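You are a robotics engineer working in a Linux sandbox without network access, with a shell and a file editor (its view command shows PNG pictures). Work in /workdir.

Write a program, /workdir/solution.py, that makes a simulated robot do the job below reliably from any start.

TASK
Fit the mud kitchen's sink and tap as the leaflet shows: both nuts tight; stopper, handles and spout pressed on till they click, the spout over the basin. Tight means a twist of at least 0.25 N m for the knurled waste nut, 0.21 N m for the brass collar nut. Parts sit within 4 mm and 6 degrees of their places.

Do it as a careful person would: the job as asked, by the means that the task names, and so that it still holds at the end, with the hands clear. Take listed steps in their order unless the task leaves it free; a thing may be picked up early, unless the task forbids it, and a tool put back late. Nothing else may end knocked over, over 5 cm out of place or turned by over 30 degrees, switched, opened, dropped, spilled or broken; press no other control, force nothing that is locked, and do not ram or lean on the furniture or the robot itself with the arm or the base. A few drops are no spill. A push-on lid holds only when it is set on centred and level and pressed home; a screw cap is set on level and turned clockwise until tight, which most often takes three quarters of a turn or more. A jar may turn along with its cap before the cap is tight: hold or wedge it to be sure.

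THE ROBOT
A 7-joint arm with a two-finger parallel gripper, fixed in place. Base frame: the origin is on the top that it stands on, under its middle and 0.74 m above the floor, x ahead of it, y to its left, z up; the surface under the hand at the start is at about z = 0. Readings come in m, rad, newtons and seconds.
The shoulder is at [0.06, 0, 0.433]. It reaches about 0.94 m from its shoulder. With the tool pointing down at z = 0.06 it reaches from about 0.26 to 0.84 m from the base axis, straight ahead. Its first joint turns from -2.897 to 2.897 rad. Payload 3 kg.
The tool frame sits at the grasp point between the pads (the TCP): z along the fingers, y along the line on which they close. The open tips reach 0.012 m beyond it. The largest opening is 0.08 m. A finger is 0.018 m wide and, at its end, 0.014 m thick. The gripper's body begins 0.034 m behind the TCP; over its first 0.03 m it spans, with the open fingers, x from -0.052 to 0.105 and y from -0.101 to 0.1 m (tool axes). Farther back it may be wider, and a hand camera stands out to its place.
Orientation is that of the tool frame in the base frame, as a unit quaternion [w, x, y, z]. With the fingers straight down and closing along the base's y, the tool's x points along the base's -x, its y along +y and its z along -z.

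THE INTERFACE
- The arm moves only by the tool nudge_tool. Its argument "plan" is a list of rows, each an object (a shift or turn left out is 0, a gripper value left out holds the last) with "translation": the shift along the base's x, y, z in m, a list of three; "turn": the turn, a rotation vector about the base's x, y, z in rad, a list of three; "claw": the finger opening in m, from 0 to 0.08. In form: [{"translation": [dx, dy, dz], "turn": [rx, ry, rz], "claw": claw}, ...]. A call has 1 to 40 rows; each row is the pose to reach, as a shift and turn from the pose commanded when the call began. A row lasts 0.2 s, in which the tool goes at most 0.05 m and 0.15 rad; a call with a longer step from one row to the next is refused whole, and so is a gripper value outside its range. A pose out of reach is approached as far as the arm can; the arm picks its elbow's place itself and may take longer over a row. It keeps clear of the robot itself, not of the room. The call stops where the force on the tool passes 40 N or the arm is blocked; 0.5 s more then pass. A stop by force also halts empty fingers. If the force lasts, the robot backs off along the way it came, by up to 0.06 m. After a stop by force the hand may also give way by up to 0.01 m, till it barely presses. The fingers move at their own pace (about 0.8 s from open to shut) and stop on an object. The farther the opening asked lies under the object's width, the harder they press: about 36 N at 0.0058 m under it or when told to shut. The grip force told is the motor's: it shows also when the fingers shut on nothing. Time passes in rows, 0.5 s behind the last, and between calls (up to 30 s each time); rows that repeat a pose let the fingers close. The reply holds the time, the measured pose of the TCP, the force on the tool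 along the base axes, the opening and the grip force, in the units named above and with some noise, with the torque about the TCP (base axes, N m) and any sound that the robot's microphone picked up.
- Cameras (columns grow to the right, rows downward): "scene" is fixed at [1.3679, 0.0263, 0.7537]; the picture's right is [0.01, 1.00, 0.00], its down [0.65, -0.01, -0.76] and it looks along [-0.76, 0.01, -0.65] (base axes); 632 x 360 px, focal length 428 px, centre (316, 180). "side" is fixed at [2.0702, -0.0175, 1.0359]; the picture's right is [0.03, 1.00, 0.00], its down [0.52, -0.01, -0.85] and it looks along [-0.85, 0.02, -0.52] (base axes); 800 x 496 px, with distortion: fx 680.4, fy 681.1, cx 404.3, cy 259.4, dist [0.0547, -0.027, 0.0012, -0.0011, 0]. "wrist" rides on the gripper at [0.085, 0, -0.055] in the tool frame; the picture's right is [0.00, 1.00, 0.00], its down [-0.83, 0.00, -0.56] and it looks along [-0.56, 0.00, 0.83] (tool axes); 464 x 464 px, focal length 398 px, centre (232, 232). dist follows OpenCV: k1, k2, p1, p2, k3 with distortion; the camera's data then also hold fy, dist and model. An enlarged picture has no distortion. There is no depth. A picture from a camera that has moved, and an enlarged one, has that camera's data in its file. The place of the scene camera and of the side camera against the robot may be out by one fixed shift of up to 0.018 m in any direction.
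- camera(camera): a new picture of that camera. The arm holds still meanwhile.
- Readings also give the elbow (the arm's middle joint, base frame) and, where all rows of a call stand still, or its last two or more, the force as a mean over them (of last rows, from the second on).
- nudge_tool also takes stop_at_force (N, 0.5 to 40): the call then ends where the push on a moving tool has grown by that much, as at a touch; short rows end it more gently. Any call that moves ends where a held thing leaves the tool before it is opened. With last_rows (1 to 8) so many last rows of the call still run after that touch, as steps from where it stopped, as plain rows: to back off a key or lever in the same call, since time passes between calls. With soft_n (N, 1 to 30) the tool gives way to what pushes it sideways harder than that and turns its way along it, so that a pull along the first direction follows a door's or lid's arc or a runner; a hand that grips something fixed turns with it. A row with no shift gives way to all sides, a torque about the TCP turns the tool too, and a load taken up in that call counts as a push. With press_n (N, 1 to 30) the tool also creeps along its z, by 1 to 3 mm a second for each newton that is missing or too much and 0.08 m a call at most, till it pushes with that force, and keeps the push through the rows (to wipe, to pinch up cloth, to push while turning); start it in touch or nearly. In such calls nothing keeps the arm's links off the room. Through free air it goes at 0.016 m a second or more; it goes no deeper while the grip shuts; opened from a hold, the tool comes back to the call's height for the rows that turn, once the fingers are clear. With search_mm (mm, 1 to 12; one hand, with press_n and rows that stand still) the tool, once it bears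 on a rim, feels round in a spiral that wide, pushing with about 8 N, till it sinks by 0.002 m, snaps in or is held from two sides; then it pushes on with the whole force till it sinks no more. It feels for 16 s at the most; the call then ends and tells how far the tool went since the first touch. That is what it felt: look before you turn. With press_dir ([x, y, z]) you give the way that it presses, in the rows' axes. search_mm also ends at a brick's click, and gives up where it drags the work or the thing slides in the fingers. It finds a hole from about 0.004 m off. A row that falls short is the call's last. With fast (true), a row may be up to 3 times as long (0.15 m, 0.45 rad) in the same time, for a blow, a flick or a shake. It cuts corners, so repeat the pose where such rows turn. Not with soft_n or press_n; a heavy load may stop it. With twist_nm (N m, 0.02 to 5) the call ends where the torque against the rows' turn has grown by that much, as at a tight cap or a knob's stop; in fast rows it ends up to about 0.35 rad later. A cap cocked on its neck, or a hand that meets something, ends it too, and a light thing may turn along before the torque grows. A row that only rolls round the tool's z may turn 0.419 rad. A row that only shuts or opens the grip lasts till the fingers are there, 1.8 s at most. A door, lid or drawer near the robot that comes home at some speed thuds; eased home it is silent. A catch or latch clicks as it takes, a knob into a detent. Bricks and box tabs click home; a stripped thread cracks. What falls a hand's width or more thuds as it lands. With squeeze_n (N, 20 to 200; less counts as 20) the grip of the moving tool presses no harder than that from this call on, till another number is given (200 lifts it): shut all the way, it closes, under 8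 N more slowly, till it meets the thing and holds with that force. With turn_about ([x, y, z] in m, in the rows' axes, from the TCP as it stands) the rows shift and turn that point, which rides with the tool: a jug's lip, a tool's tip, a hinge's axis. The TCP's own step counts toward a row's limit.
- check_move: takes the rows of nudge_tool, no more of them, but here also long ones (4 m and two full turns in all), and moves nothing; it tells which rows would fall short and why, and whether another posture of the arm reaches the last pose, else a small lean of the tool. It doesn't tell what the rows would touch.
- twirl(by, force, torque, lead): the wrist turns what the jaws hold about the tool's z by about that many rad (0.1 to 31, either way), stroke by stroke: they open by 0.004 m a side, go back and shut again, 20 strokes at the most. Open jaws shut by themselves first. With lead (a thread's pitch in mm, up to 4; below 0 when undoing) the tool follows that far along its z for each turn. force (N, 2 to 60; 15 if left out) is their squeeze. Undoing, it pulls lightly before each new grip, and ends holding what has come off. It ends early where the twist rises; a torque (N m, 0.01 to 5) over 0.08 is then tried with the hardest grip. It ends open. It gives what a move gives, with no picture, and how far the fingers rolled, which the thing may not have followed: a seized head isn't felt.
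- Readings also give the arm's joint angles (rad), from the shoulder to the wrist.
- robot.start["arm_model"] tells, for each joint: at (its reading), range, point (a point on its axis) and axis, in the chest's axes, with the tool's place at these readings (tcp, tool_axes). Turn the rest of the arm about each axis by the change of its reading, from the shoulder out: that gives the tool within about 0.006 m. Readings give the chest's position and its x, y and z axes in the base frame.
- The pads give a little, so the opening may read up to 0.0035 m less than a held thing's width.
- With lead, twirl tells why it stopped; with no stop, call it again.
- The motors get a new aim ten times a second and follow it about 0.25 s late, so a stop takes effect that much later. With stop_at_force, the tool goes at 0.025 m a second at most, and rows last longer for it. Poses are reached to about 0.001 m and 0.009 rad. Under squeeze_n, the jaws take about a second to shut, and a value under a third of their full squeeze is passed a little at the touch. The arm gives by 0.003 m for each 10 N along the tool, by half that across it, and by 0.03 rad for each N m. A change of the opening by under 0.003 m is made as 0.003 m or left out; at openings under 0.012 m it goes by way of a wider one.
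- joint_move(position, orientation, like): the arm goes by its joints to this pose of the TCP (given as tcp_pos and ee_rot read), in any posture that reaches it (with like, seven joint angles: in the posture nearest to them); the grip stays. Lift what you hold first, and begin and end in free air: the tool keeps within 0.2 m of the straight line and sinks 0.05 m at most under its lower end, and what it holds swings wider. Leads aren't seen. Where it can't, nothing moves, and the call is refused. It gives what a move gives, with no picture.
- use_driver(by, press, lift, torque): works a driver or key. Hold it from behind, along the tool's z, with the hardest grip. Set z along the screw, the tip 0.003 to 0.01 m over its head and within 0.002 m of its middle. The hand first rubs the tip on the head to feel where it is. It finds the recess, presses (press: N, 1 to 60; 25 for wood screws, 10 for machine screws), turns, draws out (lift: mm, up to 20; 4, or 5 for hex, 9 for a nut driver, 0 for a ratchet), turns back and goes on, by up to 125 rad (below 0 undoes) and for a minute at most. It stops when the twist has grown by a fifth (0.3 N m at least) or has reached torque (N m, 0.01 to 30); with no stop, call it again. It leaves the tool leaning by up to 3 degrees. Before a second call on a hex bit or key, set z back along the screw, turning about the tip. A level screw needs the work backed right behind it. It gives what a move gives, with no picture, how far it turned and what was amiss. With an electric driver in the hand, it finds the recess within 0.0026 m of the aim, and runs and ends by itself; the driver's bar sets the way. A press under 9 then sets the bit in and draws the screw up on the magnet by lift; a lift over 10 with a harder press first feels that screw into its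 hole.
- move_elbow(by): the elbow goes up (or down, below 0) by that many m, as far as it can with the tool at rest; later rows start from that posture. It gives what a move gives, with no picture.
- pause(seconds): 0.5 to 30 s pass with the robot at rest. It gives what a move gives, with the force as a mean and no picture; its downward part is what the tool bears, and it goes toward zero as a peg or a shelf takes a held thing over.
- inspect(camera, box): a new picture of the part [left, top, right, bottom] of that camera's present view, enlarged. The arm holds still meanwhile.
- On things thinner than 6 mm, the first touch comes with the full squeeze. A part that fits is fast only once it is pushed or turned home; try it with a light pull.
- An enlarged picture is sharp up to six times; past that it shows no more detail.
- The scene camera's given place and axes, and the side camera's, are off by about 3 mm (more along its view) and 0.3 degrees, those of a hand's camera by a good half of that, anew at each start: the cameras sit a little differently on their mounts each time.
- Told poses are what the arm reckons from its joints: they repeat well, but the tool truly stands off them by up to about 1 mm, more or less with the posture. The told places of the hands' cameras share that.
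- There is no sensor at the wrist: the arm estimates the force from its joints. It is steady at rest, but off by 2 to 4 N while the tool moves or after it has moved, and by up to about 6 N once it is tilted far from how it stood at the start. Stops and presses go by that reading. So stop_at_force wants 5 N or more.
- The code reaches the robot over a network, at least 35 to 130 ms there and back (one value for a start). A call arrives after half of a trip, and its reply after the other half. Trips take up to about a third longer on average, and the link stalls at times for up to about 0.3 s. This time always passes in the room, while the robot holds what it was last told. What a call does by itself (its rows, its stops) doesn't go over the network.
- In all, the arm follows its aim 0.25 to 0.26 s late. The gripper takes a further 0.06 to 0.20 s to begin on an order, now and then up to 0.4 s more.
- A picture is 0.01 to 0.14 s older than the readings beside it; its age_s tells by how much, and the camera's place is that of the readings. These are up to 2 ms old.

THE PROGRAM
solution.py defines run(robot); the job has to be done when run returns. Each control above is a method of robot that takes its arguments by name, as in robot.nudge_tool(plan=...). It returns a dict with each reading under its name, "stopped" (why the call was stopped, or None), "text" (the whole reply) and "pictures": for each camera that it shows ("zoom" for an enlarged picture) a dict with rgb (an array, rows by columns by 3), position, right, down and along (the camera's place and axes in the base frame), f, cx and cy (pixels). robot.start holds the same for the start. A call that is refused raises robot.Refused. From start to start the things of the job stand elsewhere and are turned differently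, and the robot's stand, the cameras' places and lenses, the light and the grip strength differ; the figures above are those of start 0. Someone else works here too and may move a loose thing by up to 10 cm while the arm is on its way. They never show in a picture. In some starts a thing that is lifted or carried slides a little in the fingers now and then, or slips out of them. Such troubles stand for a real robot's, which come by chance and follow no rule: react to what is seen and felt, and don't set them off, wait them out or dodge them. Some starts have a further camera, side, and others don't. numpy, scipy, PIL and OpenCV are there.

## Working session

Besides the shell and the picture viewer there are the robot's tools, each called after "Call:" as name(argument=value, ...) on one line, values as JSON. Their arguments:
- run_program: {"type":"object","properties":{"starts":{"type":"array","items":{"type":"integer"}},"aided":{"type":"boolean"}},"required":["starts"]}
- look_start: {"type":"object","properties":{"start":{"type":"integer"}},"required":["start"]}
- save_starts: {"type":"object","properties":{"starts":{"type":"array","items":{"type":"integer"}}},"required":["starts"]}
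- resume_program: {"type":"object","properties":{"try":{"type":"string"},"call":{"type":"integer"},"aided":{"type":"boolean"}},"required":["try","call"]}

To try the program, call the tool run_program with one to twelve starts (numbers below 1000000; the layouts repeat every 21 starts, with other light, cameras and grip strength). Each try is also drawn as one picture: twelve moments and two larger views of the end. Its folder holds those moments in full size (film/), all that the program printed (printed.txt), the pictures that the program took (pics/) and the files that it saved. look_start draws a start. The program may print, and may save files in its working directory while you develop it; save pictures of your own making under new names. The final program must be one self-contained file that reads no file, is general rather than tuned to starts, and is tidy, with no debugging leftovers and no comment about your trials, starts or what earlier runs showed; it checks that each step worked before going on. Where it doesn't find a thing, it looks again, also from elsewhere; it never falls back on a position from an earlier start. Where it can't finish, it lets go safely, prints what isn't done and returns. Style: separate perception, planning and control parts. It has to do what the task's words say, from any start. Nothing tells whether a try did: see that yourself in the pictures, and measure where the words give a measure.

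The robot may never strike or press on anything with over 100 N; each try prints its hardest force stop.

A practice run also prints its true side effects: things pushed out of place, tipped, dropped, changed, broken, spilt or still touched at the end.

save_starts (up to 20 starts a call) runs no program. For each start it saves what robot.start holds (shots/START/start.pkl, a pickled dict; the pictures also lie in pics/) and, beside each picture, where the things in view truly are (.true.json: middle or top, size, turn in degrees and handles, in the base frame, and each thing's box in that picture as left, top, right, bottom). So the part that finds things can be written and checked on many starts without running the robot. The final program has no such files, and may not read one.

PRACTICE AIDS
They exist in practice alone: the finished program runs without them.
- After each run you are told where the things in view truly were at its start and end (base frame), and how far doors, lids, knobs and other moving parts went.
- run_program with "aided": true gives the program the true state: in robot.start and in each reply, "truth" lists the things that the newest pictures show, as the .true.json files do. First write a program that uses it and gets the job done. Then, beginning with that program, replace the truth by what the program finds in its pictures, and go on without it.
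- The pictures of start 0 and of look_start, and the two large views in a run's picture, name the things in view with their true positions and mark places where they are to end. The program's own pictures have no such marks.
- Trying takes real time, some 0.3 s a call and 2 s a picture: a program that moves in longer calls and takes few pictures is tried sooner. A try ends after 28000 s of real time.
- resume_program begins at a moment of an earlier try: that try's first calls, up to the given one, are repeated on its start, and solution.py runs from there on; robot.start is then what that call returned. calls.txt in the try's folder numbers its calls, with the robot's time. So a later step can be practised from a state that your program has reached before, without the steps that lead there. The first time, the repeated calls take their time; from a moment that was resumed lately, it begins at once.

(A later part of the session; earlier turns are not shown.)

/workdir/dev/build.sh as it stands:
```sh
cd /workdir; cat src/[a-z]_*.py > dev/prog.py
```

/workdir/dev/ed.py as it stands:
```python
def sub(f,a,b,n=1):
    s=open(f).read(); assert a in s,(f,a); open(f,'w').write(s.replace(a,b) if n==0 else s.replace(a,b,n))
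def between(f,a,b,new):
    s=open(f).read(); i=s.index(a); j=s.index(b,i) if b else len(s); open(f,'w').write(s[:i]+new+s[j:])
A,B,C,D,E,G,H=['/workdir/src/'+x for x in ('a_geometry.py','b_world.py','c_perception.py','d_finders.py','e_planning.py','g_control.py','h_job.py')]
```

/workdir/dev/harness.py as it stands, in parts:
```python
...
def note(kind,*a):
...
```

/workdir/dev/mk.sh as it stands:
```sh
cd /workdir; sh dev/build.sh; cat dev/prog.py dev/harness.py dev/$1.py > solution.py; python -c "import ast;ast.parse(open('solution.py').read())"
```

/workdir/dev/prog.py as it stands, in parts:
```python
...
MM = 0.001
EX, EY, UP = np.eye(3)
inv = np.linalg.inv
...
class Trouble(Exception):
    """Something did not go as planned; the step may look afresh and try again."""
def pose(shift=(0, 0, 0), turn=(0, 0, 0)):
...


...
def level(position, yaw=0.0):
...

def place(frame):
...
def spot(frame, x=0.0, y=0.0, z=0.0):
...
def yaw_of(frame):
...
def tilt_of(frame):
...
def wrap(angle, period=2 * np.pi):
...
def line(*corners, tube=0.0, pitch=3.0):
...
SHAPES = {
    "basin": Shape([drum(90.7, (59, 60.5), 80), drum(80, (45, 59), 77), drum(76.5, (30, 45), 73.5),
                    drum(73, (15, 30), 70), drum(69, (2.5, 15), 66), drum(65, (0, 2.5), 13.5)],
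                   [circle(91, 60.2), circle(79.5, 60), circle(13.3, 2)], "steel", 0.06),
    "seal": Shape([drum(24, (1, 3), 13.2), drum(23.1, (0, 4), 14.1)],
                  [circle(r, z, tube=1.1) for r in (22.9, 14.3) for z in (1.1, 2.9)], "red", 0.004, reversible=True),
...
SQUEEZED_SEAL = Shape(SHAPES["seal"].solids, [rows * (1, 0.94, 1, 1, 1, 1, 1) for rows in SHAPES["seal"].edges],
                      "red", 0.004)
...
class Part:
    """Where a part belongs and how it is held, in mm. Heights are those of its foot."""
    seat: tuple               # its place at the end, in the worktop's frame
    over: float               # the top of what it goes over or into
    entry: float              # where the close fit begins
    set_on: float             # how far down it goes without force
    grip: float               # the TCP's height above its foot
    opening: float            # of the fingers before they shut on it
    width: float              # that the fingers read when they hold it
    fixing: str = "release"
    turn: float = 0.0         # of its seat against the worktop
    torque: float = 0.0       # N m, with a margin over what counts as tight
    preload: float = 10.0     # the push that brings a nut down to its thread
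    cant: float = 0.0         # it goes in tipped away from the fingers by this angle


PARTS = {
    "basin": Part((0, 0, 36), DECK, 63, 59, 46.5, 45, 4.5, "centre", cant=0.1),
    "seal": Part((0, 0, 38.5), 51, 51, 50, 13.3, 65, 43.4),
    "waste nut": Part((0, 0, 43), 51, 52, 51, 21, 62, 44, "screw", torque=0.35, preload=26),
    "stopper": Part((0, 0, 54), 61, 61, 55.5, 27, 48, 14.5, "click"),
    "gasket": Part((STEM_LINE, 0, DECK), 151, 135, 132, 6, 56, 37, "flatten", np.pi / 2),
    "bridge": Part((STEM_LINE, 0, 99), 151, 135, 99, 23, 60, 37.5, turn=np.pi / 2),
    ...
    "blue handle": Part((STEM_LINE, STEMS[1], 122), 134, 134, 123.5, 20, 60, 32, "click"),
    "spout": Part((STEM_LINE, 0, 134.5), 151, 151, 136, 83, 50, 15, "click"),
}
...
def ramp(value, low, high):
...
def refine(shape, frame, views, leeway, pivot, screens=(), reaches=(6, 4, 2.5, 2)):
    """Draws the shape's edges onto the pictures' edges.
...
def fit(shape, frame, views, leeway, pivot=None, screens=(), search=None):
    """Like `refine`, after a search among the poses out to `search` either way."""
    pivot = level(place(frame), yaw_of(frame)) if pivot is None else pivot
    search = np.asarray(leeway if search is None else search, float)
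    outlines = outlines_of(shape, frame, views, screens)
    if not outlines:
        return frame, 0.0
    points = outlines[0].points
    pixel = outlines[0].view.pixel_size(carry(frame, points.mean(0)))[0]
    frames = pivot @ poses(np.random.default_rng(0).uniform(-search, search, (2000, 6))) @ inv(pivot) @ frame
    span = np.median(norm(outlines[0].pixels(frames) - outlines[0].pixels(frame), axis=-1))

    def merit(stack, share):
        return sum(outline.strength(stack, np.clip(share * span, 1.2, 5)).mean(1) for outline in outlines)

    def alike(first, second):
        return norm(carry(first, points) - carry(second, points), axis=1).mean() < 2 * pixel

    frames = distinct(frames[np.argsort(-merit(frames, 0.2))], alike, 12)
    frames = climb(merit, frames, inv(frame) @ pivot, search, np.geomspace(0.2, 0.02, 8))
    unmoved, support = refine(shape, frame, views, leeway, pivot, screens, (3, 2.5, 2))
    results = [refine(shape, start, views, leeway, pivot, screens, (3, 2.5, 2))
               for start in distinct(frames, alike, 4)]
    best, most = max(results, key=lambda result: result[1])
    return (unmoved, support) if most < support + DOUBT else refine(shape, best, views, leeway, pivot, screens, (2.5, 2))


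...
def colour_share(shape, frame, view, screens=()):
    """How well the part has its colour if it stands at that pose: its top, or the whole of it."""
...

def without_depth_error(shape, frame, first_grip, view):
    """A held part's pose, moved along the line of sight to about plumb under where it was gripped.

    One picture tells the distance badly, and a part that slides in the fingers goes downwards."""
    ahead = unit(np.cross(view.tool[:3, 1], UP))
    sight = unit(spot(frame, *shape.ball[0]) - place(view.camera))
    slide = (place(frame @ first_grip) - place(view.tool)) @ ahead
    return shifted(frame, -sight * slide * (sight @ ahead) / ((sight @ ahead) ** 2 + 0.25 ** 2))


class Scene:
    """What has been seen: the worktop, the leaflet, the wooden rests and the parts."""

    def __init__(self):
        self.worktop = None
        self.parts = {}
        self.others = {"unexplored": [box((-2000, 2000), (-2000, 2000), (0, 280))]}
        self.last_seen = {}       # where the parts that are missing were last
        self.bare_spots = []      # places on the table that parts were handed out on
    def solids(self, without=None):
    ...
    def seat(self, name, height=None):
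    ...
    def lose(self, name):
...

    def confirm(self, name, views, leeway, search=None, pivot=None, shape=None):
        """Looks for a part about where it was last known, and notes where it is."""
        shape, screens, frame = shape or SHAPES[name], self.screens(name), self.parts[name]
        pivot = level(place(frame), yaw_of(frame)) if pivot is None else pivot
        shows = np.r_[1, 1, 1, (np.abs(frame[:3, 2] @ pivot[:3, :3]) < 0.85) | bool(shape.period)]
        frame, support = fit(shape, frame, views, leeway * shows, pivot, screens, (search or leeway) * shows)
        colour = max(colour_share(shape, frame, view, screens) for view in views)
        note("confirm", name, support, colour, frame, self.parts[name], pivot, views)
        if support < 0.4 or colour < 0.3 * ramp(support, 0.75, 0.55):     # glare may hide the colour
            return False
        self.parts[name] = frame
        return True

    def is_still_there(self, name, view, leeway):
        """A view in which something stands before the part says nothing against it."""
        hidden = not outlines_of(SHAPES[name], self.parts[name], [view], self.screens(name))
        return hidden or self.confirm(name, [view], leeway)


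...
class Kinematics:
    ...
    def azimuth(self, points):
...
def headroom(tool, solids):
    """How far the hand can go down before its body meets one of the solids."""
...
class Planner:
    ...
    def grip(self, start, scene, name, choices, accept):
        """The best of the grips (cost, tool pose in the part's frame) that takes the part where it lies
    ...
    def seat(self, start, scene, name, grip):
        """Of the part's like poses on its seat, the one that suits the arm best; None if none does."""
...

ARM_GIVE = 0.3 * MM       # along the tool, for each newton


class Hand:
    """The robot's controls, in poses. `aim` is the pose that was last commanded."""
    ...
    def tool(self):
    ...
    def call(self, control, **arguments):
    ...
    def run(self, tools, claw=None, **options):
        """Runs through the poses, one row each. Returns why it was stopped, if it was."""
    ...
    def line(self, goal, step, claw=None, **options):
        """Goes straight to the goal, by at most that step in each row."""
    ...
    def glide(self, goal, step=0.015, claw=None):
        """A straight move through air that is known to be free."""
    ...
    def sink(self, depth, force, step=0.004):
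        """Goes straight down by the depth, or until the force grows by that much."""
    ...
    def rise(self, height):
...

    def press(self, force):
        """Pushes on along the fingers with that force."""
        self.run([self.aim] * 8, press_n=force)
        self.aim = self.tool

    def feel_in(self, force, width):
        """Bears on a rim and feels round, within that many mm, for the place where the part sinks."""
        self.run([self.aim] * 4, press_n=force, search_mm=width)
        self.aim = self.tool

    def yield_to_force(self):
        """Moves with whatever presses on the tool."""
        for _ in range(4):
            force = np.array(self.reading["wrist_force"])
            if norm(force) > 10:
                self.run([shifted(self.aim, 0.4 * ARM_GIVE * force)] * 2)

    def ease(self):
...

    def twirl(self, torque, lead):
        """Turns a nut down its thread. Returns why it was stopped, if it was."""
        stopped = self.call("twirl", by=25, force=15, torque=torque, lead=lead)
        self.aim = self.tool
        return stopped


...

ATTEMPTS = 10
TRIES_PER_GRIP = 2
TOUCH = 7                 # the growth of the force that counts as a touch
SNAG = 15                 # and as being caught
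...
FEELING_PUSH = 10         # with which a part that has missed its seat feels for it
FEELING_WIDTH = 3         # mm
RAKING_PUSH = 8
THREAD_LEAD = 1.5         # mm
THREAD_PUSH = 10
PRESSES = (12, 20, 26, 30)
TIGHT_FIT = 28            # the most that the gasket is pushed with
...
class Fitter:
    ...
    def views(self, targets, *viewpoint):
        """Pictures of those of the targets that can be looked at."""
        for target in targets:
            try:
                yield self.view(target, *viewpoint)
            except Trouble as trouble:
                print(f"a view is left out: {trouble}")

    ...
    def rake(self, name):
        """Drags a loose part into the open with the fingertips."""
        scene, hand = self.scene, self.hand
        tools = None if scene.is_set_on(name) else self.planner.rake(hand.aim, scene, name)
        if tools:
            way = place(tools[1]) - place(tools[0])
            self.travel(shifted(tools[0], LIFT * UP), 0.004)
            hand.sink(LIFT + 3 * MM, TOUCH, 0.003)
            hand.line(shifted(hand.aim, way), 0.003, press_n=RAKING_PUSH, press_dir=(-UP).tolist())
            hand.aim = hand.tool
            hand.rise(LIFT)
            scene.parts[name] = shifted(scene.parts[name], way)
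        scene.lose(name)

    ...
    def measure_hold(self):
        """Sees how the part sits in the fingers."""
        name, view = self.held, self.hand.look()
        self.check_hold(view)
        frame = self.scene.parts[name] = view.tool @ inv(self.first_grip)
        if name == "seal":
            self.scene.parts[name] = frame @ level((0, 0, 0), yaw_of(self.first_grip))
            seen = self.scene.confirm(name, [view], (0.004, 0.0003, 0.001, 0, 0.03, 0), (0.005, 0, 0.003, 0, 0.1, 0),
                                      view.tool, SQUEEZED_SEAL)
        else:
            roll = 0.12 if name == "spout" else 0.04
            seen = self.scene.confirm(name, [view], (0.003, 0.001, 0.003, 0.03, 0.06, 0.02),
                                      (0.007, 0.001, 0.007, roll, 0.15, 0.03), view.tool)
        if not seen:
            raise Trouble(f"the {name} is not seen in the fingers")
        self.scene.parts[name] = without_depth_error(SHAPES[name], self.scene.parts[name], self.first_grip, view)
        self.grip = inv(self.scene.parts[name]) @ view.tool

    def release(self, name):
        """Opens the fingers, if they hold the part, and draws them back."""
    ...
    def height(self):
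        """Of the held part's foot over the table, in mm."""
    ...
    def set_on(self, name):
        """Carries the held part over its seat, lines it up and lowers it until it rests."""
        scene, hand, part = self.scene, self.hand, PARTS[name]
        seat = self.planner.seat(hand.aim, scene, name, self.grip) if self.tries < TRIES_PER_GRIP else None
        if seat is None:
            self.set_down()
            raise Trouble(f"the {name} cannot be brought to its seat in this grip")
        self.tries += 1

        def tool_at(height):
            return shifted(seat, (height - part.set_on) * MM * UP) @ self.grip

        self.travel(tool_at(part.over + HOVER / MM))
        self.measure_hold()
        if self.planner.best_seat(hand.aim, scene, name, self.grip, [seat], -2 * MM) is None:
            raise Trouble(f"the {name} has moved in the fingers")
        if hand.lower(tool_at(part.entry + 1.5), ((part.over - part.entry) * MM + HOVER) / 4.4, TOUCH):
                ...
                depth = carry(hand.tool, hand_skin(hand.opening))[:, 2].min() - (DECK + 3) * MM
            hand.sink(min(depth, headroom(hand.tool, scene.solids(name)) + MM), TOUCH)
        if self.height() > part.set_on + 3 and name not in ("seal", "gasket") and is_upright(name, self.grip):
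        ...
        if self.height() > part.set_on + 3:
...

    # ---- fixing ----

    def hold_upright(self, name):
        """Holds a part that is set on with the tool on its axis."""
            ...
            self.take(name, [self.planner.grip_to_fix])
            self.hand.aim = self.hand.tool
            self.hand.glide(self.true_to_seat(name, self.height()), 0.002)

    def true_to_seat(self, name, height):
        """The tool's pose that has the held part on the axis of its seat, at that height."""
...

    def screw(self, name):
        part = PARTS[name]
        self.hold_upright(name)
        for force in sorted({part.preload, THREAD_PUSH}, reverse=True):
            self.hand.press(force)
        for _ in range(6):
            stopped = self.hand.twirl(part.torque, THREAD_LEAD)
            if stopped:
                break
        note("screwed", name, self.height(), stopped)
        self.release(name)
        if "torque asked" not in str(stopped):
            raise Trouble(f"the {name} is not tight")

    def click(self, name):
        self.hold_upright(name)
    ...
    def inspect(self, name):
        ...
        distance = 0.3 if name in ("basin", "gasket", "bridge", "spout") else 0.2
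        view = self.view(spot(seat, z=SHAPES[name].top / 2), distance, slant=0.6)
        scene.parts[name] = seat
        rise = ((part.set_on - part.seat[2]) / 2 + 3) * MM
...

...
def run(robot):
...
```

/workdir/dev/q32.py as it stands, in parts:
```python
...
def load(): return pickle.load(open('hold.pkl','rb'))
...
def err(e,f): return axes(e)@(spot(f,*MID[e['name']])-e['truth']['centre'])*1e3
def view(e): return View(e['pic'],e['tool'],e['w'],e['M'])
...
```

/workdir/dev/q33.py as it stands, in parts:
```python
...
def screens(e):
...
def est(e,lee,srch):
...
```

```bash
cd /workdir/dev; cat > q34.py <<'EOF'
from q33 import *
def wide(e,start=None):
    name=e['name']; v=view(e); frame=v.tool@inv(e['first']) if start is None else start; shape=SHAPES[name]; pivot=v.tool
    roll=.12 if name=='spout' else .04
    lee=np.array((0.003, 0.001, 0.003, 0.03, 0.06, 0.02)); srch=np.array((0.007, 0.001, 0.007, roll, 0.15, 0.03))
    if name=='seal':
        if start is None: frame=frame@level((0,0,0),yaw_of(e['first']))
        shape=SQUEEZED_SEAL; lee=np.array((0.004, 0.0003, 0.001, 0, 0.03, 0)); srch=np.array((0.005, 0, 0.003, 0, 0.1, 0))
    shows=np.r_[1,1,1,(np.abs(frame[:3,2]@pivot[:3,:3])<0.85)|bool(shape.period)]
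    return fit(shape,frame,[v],lee*shows,pivot,screens(e),srch*shows)
if __name__=='__main__':
    D=load(); out=[]
    for e in D:
        if not e['truth']: continue
        name=e['name']
        lee=np.array((.0007,.0007,.0007,.01,.01,.01)); srch=np.array((.001,.001,.007,.02,.02,.02))
        if name=='spout': lee[3]=.03; srch[3]=.12
        f,s,f0,s0=est(e,lee,srch); w,sw=wide(e); wd=without_depth_error(SHAPES[name],w,e['first'],view(e))
        out.append(dict(id=e['id'],name=name,lean=tilt_of(e['tool']),e=[err(e,x) for x in (f0,f,w,wd)],s=(s0,s,sw)))
    pickle.dump(out,open('/tmp/q34.pkl','wb'))
EOF
time python q34.py
cat > q35.py <<'EOF'
import pickle,numpy as np
np.set_printoptions(precision=1,suppress=True,linewidth=200)
O=pickle.load(open('/tmp/q34.pkl','rb'))
def rule(d1,d2,dep):
    def f(o):
        s0,s,sw=o['s']; k,b=(1,s) if s>s0+d1 else (0,s0)
        if sw>b+d2: k=3 if dep else 2
        return o['e'][k]
    return f
R={'old':lambda o:o['e'][3],'wide':lambda o:o['e'][2],'narrow':lambda o:o['e'][1],'n.12':rule(.12,9,0),'n.12w.12':rule(.12,.12,0),'n.12w.12d':rule(.12,.12,1),'n.04w.12d':rule(.0,.12,1),'n.04w.2d':rule(.0,.2,1),'n.04w.12':rule(.0,.12,0)}
for name in dict.fromkeys(o['name'] for o in O):
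    print('==',name,sum(o['name']==name for o in O))
    for k,f in R.items():
        E=np.array([f(o) for o in O if o['name']==name]); h=np.hypot(E[:,0],E[:,1]); z=np.abs(E[:,2]+(2 if name=='spout' else 0))
        print('   %-10s'%k,'h',np.percentile(h,[50,90,100]),'z',np.percentile(z,[50,90,100]))
EOF
python q35.py
```

```text
== basin 34
   old        h [2.6 4.6 5.4] z [1.5 2.9 3.9]
   wide       h [1.7 3.3 4.4] z [1.5 4.2 5.1]
   narrow     h [1.6 3.  6. ] z [1.2 3.4 4.2]
   n.12       h [1.6 3.  6. ] z [1.1 2.9 3.9]
   n.12w.12   h [1.7 2.7 3.2] z [1.2 3.6 4.5]
   n.12w.12d  h [1.8 3.6 5.4] z [1.  3.  3.9]
   n.04w.12d  h [1.8 3.6 5.4] z [1.  3.5 4.2]
   n.04w.2d   h [1.6 3.1 5. ] z [1.  3.7 4.2]
   n.04w.12   h [1.7 2.7 3.2] z [1.3 3.8 4.5]
== seal 35
   old        h [1.  1.9 3.1] z [0.8 1.3 2. ]
   wide       h [1.2 2.5 3.8] z [0.6 2.2 3.8]
   narrow     h [1.2 2.  3.3] z [0.8 1.6 2.1]
   n.12       h [0.7 1.5 2. ] z [0.4 0.8 1.1]
   n.12w.12   h [0.7 1.7 3.4] z [0.4 0.9 3.8]
   n.12w.12d  h [0.7 1.5 2. ] z [0.4 0.9 1.1]
   n.04w.12d  h [1.2 2.  3.3] z [0.8 1.6 2.1]
   n.04w.2d   h [1.2 2.  3.3] z [0.8 1.6 2.1]
   n.04w.12   h [1.2 2.  3.3] z [0.8 1.6 2.1]
== waste nut 35
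   old        h [0.8 1.4 1.8] z [0.2 0.6 0.8]
   wide       h [0.8 1.5 1.8] z [0.3 0.9 1.2]
   narrow     h [0.7 1.4 1.7] z [0.2 0.8 1. ]
   n.12       h [0.7 1.4 1.7] z [0.2 0.8 1. ]
   n.12w.12   h [0.7 1.4 1.7] z [0.2 0.8 1. ]
   n.12w.12d  h [0.7 1.4 1.7] z [0.2 0.8 1. ]
   n.04w.12d  h [0.7 1.4 1.7] z [0.2 0.8 1. ]
   n.04w.2d   h [0.7 1.4 1.7] z [0.2 0.8 1. ]
   n.04w.12   h [0.7 1.4 1.7] z [0.2 0.8 1. ]
== stopper 55
   old        h [0.9 2.3 5.5] z [ 0.5  3.4 15.1]
   wide       h [1.  1.7 9.4] z [0.6 2.  4.6]
   narrow     h [1.  2.6 3.7] z [0.6 3.1 7.5]
   n.12       h [0.8 2.6 3.7] z [0.5 2.3 7.5]
   n.12w.12   h [0.9 2.1 9.4] z [0.6 3.3 7.5]
   n.12w.12d  h [0.8 2.1 5.5] z [ 0.6  2.3 15.1]
   n.04w.12d  h [1.  2.  2.8] z [0.6 2.9 7.5]
   n.04w.2d   h [1.  2.4 2.9] z [0.6 2.9 7.5]
   n.04w.12   h [1.  1.9 6.6] z [0.6 2.9 7.5]
== gasket 52
   old        h [0.7 1.6 2.4] z [0.4 1.3 1.8]
   wide       h [0.8 1.5 2.4] z [0.4 1.1 1.3]
   narrow     h [0.7 1.4 2.3] z [0.4 0.9 1.7]
   n.12       h [0.7 1.4 2.3] z [0.3 0.9 1.7]
   n.12w.12   h [0.7 1.4 2.3] z [0.3 0.9 1.7]
   n.12w.12d  h [0.7 1.4 2.3] z [0.3 0.9 1.7]
   n.04w.12d  h [0.7 1.4 2.3] z [0.4 0.9 1.7]
   n.04w.2d   h [0.7 1.4 2.3] z [0.4 0.9 1.7]
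   n.04w.12   h [0.7 1.4 2.3] z [0.4 0.9 1.7]
== bridge 30
   old        h [0.6 1.1 1.8] z [0.2 0.5 0.9]
   wide       h [0.6 1.2 1.7] z [0.2 0.5 0.8]
   narrow     h [0.6 1.2 1.7] z [0.2 0.5 0.8]
   n.12       h [0.6 1.2 1.7] z [0.2 0.5 0.8]
   n.12w.12   h [0.6 1.2 1.7] z [0.2 0.5 0.8]
   n.12w.12d  h [0.6 1.2 1.7] z [0.2 0.5 0.8]
   n.04w.12d  h [0.6 1.2 1.7] z [0.2 0.5 0.8]
   n.04w.2d   h [0.6 1.2 1.7] z [0.2 0.5 0.8]
   n.04w.12   h [0.6 1.2 1.7] z [0.2 0.5 0.8]
== collar nut 33
   old        h [0.8 1.9 2. ] z [0.3 0.7 1.6]
   wide       h [1.1 2.2 2.7] z [0.6 1.2 1.4]
   narrow     h [0.9 1.8 2. ] z [0.4 0.8 1.2]
   n.12       h [0.9 1.8 2.1] z [0.4 0.6 0.9]
   n.12w.12   h [0.9 1.8 2.1] z [0.4 0.6 0.9]
   n.12w.12d  h [0.9 1.8 2.1] z [0.4 0.6 0.9]
   n.04w.12d  h [0.9 1.8 2. ] z [0.4 0.8 1.2]
   n.04w.2d   h [0.9 1.8 2. ] z [0.4 0.8 1.2]
   n.04w.12   h [0.9 1.8 2. ] z [0.4 0.8 1.2]
== red handle 28
   old        h [0.6 1.3 2. ] z [0.3 0.6 1.4]
   wide       h [0.7 1.4 1.9] z [0.4 0.8 1. ]
   narrow     h [0.6 1.3 1.8] z [0.3 0.6 1.2]
   n.12       h [0.6 1.3 1.8] z [0.2 0.6 1.2]
   n.12w.12   h [0.6 1.3 1.8] z [0.2 0.6 1.2]
   n.12w.12d  h [0.6 1.3 1.8] z [0.2 0.6 1.2]
   n.04w.12d  h [0.6 1.3 1.8] z [0.3 0.6 1.2]
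   n.04w.2d   h [0.6 1.3 1.8] z [0.3 0.6 1.2]
   n.04w.12   h [0.6 1.3 1.8] z [0.3 0.6 1.2]
== blue handle 28
   old        h [0.7 1.4 1.6] z [0.3 0.9 1.1]
   wide       h [0.8 1.5 1.8] z [0.3 0.8 1.2]
   narrow     h [0.6 1.4 1.6] z [0.3 0.7 1.1]
   n.12       h [0.6 1.4 1.6] z [0.3 0.7 1.1]
   n.12w.12   h [0.6 1.4 1.6] z [0.3 0.7 1.1]
   n.12w.12d  h [0.6 1.4 1.6] z [0.3 0.7 1.1]
   n.04w.12d  h [0.6 1.4 1.6] z [0.3 0.7 1.1]
   n.04w.2d   h [0.6 1.4 1.6] z [0.3 0.7 1.1]
   n.04w.12   h [0.6 1.4 1.6] z [0.3 0.7 1.1]
== spout 42
   old        h [ 1.6  5.6 15.6] z [ 0.8  5.1 15.7]
   wide       h [ 1.6  5.7 22.2] z [0.5 3.8 7.7]
   narrow     h [1.5 3.1 9.4] z [0.5 1.6 4.4]
   n.12       h [1.5 3.1 8.3] z [0.4 1.5 2.4]
   n.12w.12   h [1.4 3.  5.8] z [0.4 1.5 7.7]
   n.12w.12d  h [1.4 3.  5.8] z [ 0.4  1.5 11.5]
   n.04w.12d  h [1.5 3.  5.8] z [ 0.4  1.6 11.5]
   n.04w.2d   h [1.5 3.  9.4] z [0.5 1.6 5.2]
   n.04w.12   h [1.5 3.  5.8] z [0.4 1.6 7.7]
real	2m53.043s
user	2m46.591s
sys	0m10.020s
```

```bash
cd /workdir/dev; cat > q36.py <<'EOF'
import pickle,numpy as np
np.set_printoptions(precision=1,suppress=True,linewidth=200)
O=pickle.load(open('/tmp/q34.pkl','rb'))
for o in O:
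    s0,s,sw=o['s']; b=s if s>s0+.12 else s0
    if o['name']!='basin' and (sw>b+.08 or (o['name'] in('stopper','seal') and np.hypot(*o['e'][1 if s>s0+.12 else 0][:2])>2)): print(o['name'],o['id'],'%.1f'%o['lean'],*o['e'][:3],'%.2f %.2f %.2f'%o['s'])
EOF
python q36.py
```

```text
stopper (52, 0, 226) 0.6 [ 2.2 -0.9  1.7] [0.5 0.3 4.5] [ 1.  -0.2  1.9] 0.41 0.62 0.79
stopper (52, 0, 230) 0.5 [ 1.9 -1.1  0.7] [ 2.6 -0.4  7.5] [ 1.1 -0.6  1.5] 0.60 0.73 0.81
spout (52, 0, 674) 0.1 [-5.6 -1.6 -3. ] [-5.5 -2.  -3.5] [-0.9 -0.3  3.5] 0.50 0.69 0.78
stopper (52, 4, 194) 0.0 [ 2.3 -1.3  0.2] [ 2.7 -0.1  1.4] [1.7 0.1 0.6] 0.35 0.63 0.76
stopper (52, 4, 197) 0.0 [ 1.7 -1.5 -0.1] [ 2.1 -0.2  1.1] [ 1.2 -0.   0.4] 0.34 0.66 0.75
stopper (52, 4, 200) 0.0 [ 1.8 -1.4  0.2] [ 2.6 -0.1  1.8] [1.1 0.2 0.8] 0.33 0.63 0.77
stopper (52, 4, 203) 0.0 [ 2.1 -2.6 -0.1] [ 1.4 -1.1  0.8] [ 1.5 -0.9  0.7] 0.32 0.62 0.76
stopper (52, 4, 206) 0.0 [ 1.9 -2.6  0.2] [ 0.4 -3.6  2.9] [ 1.2 -1.   0.9] 0.30 0.49 0.78
stopper (52, 4, 209) 0.0 [ 2.1 -1.7  0.3] [ 2.8 -0.3  1.8] [ 1.4 -0.1  0.8] 0.32 0.62 0.77
stopper (52, 4, 212) 0.0 [ 2.3 -2.7  0.3] [ 2.7 -1.1  1.6] [ 1.6 -0.9  0.8] 0.34 0.62 0.78
stopper (52, 4, 215) 0.0 [ 1.9 -2.4  0.6] [ 2.5 -1.1  1.9] [ 1.4 -0.9  1.2] 0.33 0.67 0.76
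red handle (52, 4, 504) 0.0 [0.1 0.2 0.1] [0.8 0.7 0.6] [0.8 0.5 0.4] 0.59 0.70 0.67
spout (52, 4, 600) 0.6 [ 6.5 -1.7 -1.1] [ 5.4  1.5 -4.4] [ 2.8  0.7 -6.2] 0.13 0.45 0.69
seal (53, 5, 142) 0.0 [-0.2  0.4 -0.4] [-1.6  0.1 -1.4] [-3.2  0.1 -2.9] 0.73 0.78 0.82
stopper (53, 5, 274) 0.6 [-0.2 -0.7 -0. ] [-0.2 -0.7 -0. ] [-1.2 -0.7 -4.6] 0.60 0.60 0.69
seal (53, 9, 172) 0.0 [ 0.3 -0.5 -0.6] [-1.5 -0.5 -2.1] [-3.4 -0.3 -3.8] 0.73 0.81 0.88
stopper (53, 9, 273) 0.4 [ 1.7 -0.9 -0.2] [-0.1 -1.2 -0.6] [-6.5 -1.4 -4.2] 0.48 0.60 0.73
stopper (54, 1, 161) 0.0 [ 1.4 -0.9 -0.2] [ 0.6 -1.1 -0.8] [ 0.7 -1.1 -0.8] 0.75 0.83 0.84
spout (54, 10, 381) 0.6 [ 0.1  0.4 -2.1] [ 1.   1.5 -6.2] [-22.2   0.5  -6.5] 0.70 0.79 0.81
stopper (54, 11, 161) 0.4 [ 0.6  0.8 -0. ] [-0.7  1.2 -0.3] [-6.7  0.8 -3.9] 0.58 0.67 0.72
spout (54, 11, 708) 0.8 [ 8.2 -1.2 -0.8] [ 9.2 -1.9 -6.4] [ 5.4  1.4 -9.7] 0.30 0.33 0.52
gasket (54, 14, 245) 0.0 [ 0.3  0.1 -0.4] [ 0.4  0.2 -0.5] [ 0.4  0.2 -0.5] 0.72 0.83 0.84
bridge (54, 14, 302) 0.0 [ 0.6  0.4 -0.1] [ 0.4  0.6 -0.1] [ 0.4  0.5 -0.1] 0.80 0.89 0.89
bridge (54, 16, 326) 0.0 [ 0.9  0.  -0.8] [ 1.2  0.  -0.7] [ 1.2  0.  -0.7] 0.83 0.92 0.92
seal (54, 3, 72) 0.0 [-0.5  0.1 -0.6] [ 0.2 -0.3 -0.1] [ 0.8 -0.2  0.5] 0.74 0.83 0.82
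seal (54, 3, 76) 0.0 [-1.  -0.5 -0. ] [ 0.2 -0.8  1. ] [ 0.9 -0.8  1.6] 0.76 0.87 0.87
stopper (54, 3, 186) 0.6 [-0.4  0.7  0.2] [-1.1  0.9 -4.7] [-1.4  0.7 -4.3] 0.61 0.66 0.74
stopper (54, 3, 191) 0.6 [-0.7 -0.4  0.4] [-1.5 -0.  -3.2] [ 9.4 -0.6 -0.6] 0.54 0.65 0.76
spout (54, 3, 497) 0.8 [-2.5 -0.9 -0.9] [-1.8  0.2 -2.5] [-0.7 -0.4 -1.6] 0.53 0.63 0.77
seal (54, 8, 72) 0.0 [-2.   0.1 -1.1] [-2.   0.1 -1.1] [-2.4  0.1 -1.4] 0.85 0.85 0.86
blue handle (54, 8, 449) 0.0 [-1.2 -0.3 -0.7] [ 0.2 -0.6  0.1] [-0.4 -0.5 -0.2] 0.52 0.64 0.60
```

```bash
cd /workdir/dev; cat > /tmp/e1.py <<'EOF'
from ed import *
# perception: fit knows what does not show
sub(C,'''    pivot = level(place(frame), yaw_of(frame)) if pivot is None else pivot
    search = np.asarray(leeway if search is None else search, float)
''','''    pivot = level(place(frame), yaw_of(frame)) if pivot is None else pivot
    shows = np.r_[1.0, 1, 1, (np.abs(frame[:3, 2] @ pivot[:3, :3]) < 0.85) | bool(shape.period)]
    leeway, search = shows * leeway, shows * (leeway if search is None else search)
''')
sub(C,'''    """Like `refine`, after a search among the poses out to `search` either way."""''',
'''    """Like `refine`, after a search among the poses out to `search` either way. A round thing is not spun."""''')
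between(D,'def without_depth_error','class Scene','''HOLD_DOUBT = 0.14


def find_held(name, frame, view, screens):
    """The pose of a part that was gripped at that pose, and its support.

    It has stayed put, or slid downwards, or swung round. One picture tells distances badly, so
    each of these has to fit much better than the ones before to be believed."""
    shape, roll = SHAPES[name], 0.12 if name == "spout" else 0.02
    if name == "seal":
        shape, frame = SQUEEZED_SEAL, frame @ level((0, 0, 0), yaw_of(inv(frame) @ view.tool))
    plumb = level(place(view.tool), np.arctan2(-view.tool[0, 1], view.tool[1, 1]))
    snug, loose = (0.0007, 0.0007, 0.0007, max(0.01, roll / 4), 0.01, 0.01), (0.003, 0.001, 0.003, 0.03, 0.06, 0.02)
    best, most = refine(shape, frame, [view], snug, plumb, screens, (3, 2.5, 2))
    for leeway, pivot, search in ((snug, plumb, (0.001, 0.001, 0.007, roll, 0.02, 0.02)),
                                  (loose, view.tool, (0.007, 0.001, 0.007, max(0.04, roll), 0.15, 0.03))):
        found, support = fit(shape, frame, [view], leeway, pivot, screens, search)
        best, most = found if support > most + HOLD_DOUBT else best, max(most, support)
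    return best, most


''')
between(D,'    def confirm(self','    def is_still_there','''    def accept(self, name, views, frame, support):
        """Notes a part at a fitted pose if its edges and its colour bear that out."""
        colour = max(colour_share(SHAPES[name], frame, view, self.screens(name)) for view in views)
        note("confirm", name, support, colour, frame, self.parts[name], None, views)
        if support < 0.4 or colour < 0.3 * ramp(support, 0.75, 0.55):     # glare may hide the colour
            return False
        self.parts[name] = frame
        return True

    def confirm(self, name, views, leeway, search=None):
        """Looks for a part about where it was last known."""
        return self.accept(name, views, *fit(SHAPES[name], self.parts[name], views, leeway, None, self.screens(name),
                                             search))

    def confirm_held(self, name, view, grip):
        """Looks for a part that was taken in that grip."""
        return self.accept(name, [view], *find_held(name, view.tool @ inv(grip), view, self.screens(name)))

''')
between(H,'''        frame = self.scene.parts[name] = view.tool @ inv(self.first_grip)''','''        self.grip = inv(self.scene.parts[name]) @ view.tool''','''        if not self.scene.confirm_held(name, view, self.first_grip):
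            raise Trouble(f"the {name} is not seen in the fingers")
''')
EOF
PYTHONPATH=. python /tmp/e1.py; sh build.sh
cat > q37.py <<'EOF'
from q32 import *
from q33 import screens
D=load(); R={}
for e in D:
    if not e['truth']: continue
    name=e['name']; f,s=find_held(name,e['tool']@inv(e['first']),view(e),screens(e)); x=err(e,f)+(0,0,2*(name=='spout'))
    tl=abs(np.degrees(tilt_of(f))-min(e['truth']['tilt'],180-e['truth']['tilt']))
    R.setdefault(name,[]).append((np.hypot(*x[:2]),abs(x[2]),tl,s))
    if np.hypot(*x[:2])>3 or abs(x[2])>4 or tl>5: print('  ',name,e['id'],'%.1f'%tilt_of(e['tool']),x.round(1),'%.0f %.2f'%(tl,s))
for n,r in R.items(): print(n,np.percentile(r,[50,90,100],axis=0).T.round(1).tolist(),np.min(r,0)[3].round(2))
EOF
time python q37.py
```

```text
   stopper (52, 0, 237) 0.5 [ 1.  -0.3  4. ] 1 0.78
   stopper (52, 0, 248) 0.5 [ 2.  -0.3  5.1] 0 0.76
   spout (52, 0, 674) 0.1 [-5.5 -2.  -1.5] 0 0.78
   spout (52, 0, 860) 0.1 [-5.8 -0.8 -1.2] 0 0.85
   spout (52, 4, 600) 0.6 [ 2.8  0.7 -4.2] 2 0.69
   spout (52, 4, 604) 1.1 [-2.6 -1.6  0.4] 1 0.69
   basin (53, 5, 43) 0.2 [-2.3 -2.1 -3. ] 1 0.90
   basin (54, 10, 44) 0.2 [-1.8 -2.7 -2.8] 1 0.76
   spout (54, 11, 708) 0.8 [ 5.4  1.4 -7.7] 10 0.52
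   basin (54, 17, 45) 0.2 [-3.  -1.1 -4.5] 0 0.78
basin [[1.5, 2.7, 3.2], [1.0, 3.3, 4.5], [0.6, 1.6, 2.2], [0.8, 0.9, 0.9]] 0.6
seal [[0.7, 1.5, 2.0], [0.4, 0.8, 1.1], [0.3, 0.5, 0.9], [0.8, 0.9, 0.9]] 0.7
waste nut [[0.7, 1.4, 1.7], [0.2, 0.7, 1.0], [0.2, 0.4, 1.1], [0.9, 0.9, 0.9]] 0.78
stopper [[0.8, 1.9, 2.8], [0.5, 1.3, 5.1], [0.3, 1.5, 1.9], [0.8, 0.9, 0.9]] 0.65
gasket [[0.7, 1.4, 2.3], [0.3, 0.9, 1.7], [0.4, 1.0, 2.8], [0.8, 0.9, 0.9]] 0.73
bridge [[0.6, 1.2, 1.7], [0.2, 0.5, 0.8], [0.2, 0.4, 0.7], [0.9, 0.9, 0.9]] 0.79
collar nut [[0.9, 1.8, 2.1], [0.4, 0.6, 0.9], [0.3, 0.9, 1.3], [0.9, 0.9, 1.0]] 0.85
red handle [[0.6, 1.3, 1.8], [0.2, 0.6, 1.2], [0.2, 0.8, 1.9], [0.7, 0.8, 0.8]] 0.63
blue handle [[0.6, 1.4, 1.6], [0.3, 0.7, 1.1], [0.3, 0.5, 0.7], [0.6, 0.7, 0.7]] 0.56
spout [[1.5, 3.0, 5.8], [0.4, 1.6, 7.7], [0.4, 2.4, 10.1], [0.8, 0.8, 0.9]] 0.52
real	3m3.116s
user	2m54.942s
sys	0m10.398s
```

```bash
cd /workdir/dev; cat > /tmp/e2.py <<'EOF'
from ed import *
sub(G,'''ARM_GIVE = 0.3 * MM       # along the tool, for each newton
''','''ARM_GIVE = 0.3 * MM       # along the tool, for each newton
CREEP = 0.7 * MM          # a step so short that a rigid contact gives no jolt
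PRESS_STROKE = 6 * MM
''')
between(G,'    def press(self','    def yield_to_force','''    def press(self, force):
        """Creeps on along the fingers until it meets that force, and lets up again."""
        self.line(self.aim @ pose((ARM_GIVE * force + PRESS_STROKE) * UP), CREEP,
                  stop_at_force=max(5.0, force - self.push))

    def bear(self, force):
        """Keeps up a light push along the fingers, with the arm's give for a spring."""
        for _ in range(3):
            if self.push < force - 2:
                self.line(self.aim @ pose(ARM_GIVE * (force - self.push) * UP), CREEP)

    def feel_in(self, force, width):
        """Bears down on a rim and feels round, within that many mm, for the place where the part sinks."""
        self.run([self.aim] * 4, press_n=force, search_mm=width, press_dir=DOWNWARDS)
        self.aim = self.tool

''')
sub(G,'PRESS_STROKE = 6 * MM\n','PRESS_STROKE = 6 * MM\nDOWNWARDS = [0, 0, -1]\n')
between(G,'    def twirl(self',None,'''    def twirl(self, turn, torque, lead):
        """Turns a nut down its thread. Returns why it was stopped, if it was."""
        stopped = self.call("twirl", by=turn, force=15, torque=torque, lead=float(lead))
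        self.aim = self.tool
        return stopped
''')
sub(H,'press_dir=(-UP).tolist()','press_dir=DOWNWARDS')
sub(H,'ATTEMPTS = 10','ATTEMPTS = 16')
sub(H,'FEELING_WIDTH = 3         # mm\n','')
sub(H,'PRESSES = (12, 20, 26, 30)','''TWIRLS = (3, 25, 25, 25, 25, 25, 25)
HAND_ROOM = 3 * MM        # left between the turning hand and the basin's rim
PRESSES = (16, 24, 30, 34)''')
between(H,'''            hand.sink(min(depth, headroom(hand.tool''','''    # ---- fixing''','''            depth = min(depth, headroom(hand.tool, scene.solids(name)) + MM)
            hand.sink(depth, TOUCH, np.clip(depth / 4, CREEP, 0.004))
        if self.height() > part.set_on + 3 and part.feeling:
            hand.feel_in(FEELING_PUSH, part.feeling)
        scene.parts[name] = hand.tool @ inv(self.grip)
        note("set on", name, self.height(), place(inv(seat) @ scene.parts[name]) / MM)
        if not part.seat[2] - 3 < self.height() < part.set_on + 3:
            raise Trouble(f"the {name} does not go onto its seat")

''')
between(H,'''            self.hand.aim = self.hand.tool
            self.hand.glide(self.true_to_seat''','''    def true_to_seat''','''            if abs(self.hand.opening / MM - PARTS[name].width) > 4:
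                self.release(name)
                self.scene.lose(name)
                raise Trouble(f"the {name} is not as wide in the fingers as it should be")
            self.hand.aim = self.hand.tool
            self.hand.line(self.true_to_seat(name, self.height()), 0.001, stop_at_force=SNAG)

''')
between(H,'    def screw(self','''        note("screwed"''','''    def screw(self, name):
        """The hand follows the nut down its thread only as far as it has room."""
        part, hand = PARTS[name], self.hand
        self.hold_upright(name)
        if self.height() > part.seat[2] + 3.5:
            hand.press(part.preload)
            hand.bear(THREAD_PUSH)
        for turn in TWIRLS:
            room = headroom(hand.tool, self.scene.solids(name)) - HAND_ROOM
            if room < 0 and hand.opening / MM > part.width + 4:
                hand.rise(-room)
            stopped = hand.twirl(turn, part.torque, np.clip(room / MM * 2 * np.pi / turn, 0.05, THREAD_LEAD))
            if stopped:
                break
''')
sub(H,'''        view = self.view(spot(seat, z=SHAPES[name].top / 2), distance, slant=0.6)
''','''        outward = self.planner.arm.azimuth(place(seat))
        from_the_side = outward + wrap(yaw_of(seat) + np.pi / 2 - outward, np.pi) if name == "spout" else None
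        view = self.view(spot(seat, z=SHAPES[name].top / 2), distance, from_the_side, 0.6)
''')
sub(H,'''    except Trouble as trouble:
        print(f"{trouble}; not done''','''    except Trouble as trouble:
        print(f"{trouble}; not done''')
sub(B,'''    cant: float = 0.0 ''','''    feeling: float = 3.0      # how widely it may be felt into its seat
    cant: float = 0.0 ''')
sub(B,'"centre", cant=0.1)','"centre", feeling=0, cant=0.1)')
sub(B,'13.3, 65, 43.4)','13.3, 65, 43.4, feeling=0)')
sub(B,'"flatten", np.pi / 2)','"flatten", np.pi / 2, feeling=0)')
sub(B,'83, 50, 15, "click")','83, 50, 15, "click", feeling=5)')
EOF
PYTHONPATH=. python /tmp/e2.py; cd ..; sh dev/mk.sh r1; grep -n "changed by as much" runs/054_start6/say.txt | head -2
```

```text
104:   117 nudge 3 {'stop_at_force': 7} t198 [ 433.2 -350.2   71.6] F [0.6, 1.0, 1.3] w 0.044 q3 0.00 q5 -0.02 stopped in row 3: the force on the tool changed by as much as was asked; the commanded pose now lies on the row's line, as far along as the tool got
135:   148 nudge 4 {'stop_at_force': 7} t330 [ 433.8 -350.4   82.5] F [0.7, 0.8, 2.2] w 0.0144 q3 -0.01 q5 0.03 stopped in row 4: the force on the tool changed by as much as was asked; the commanded pose now lies on the row's line, as far along as the tool got
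```

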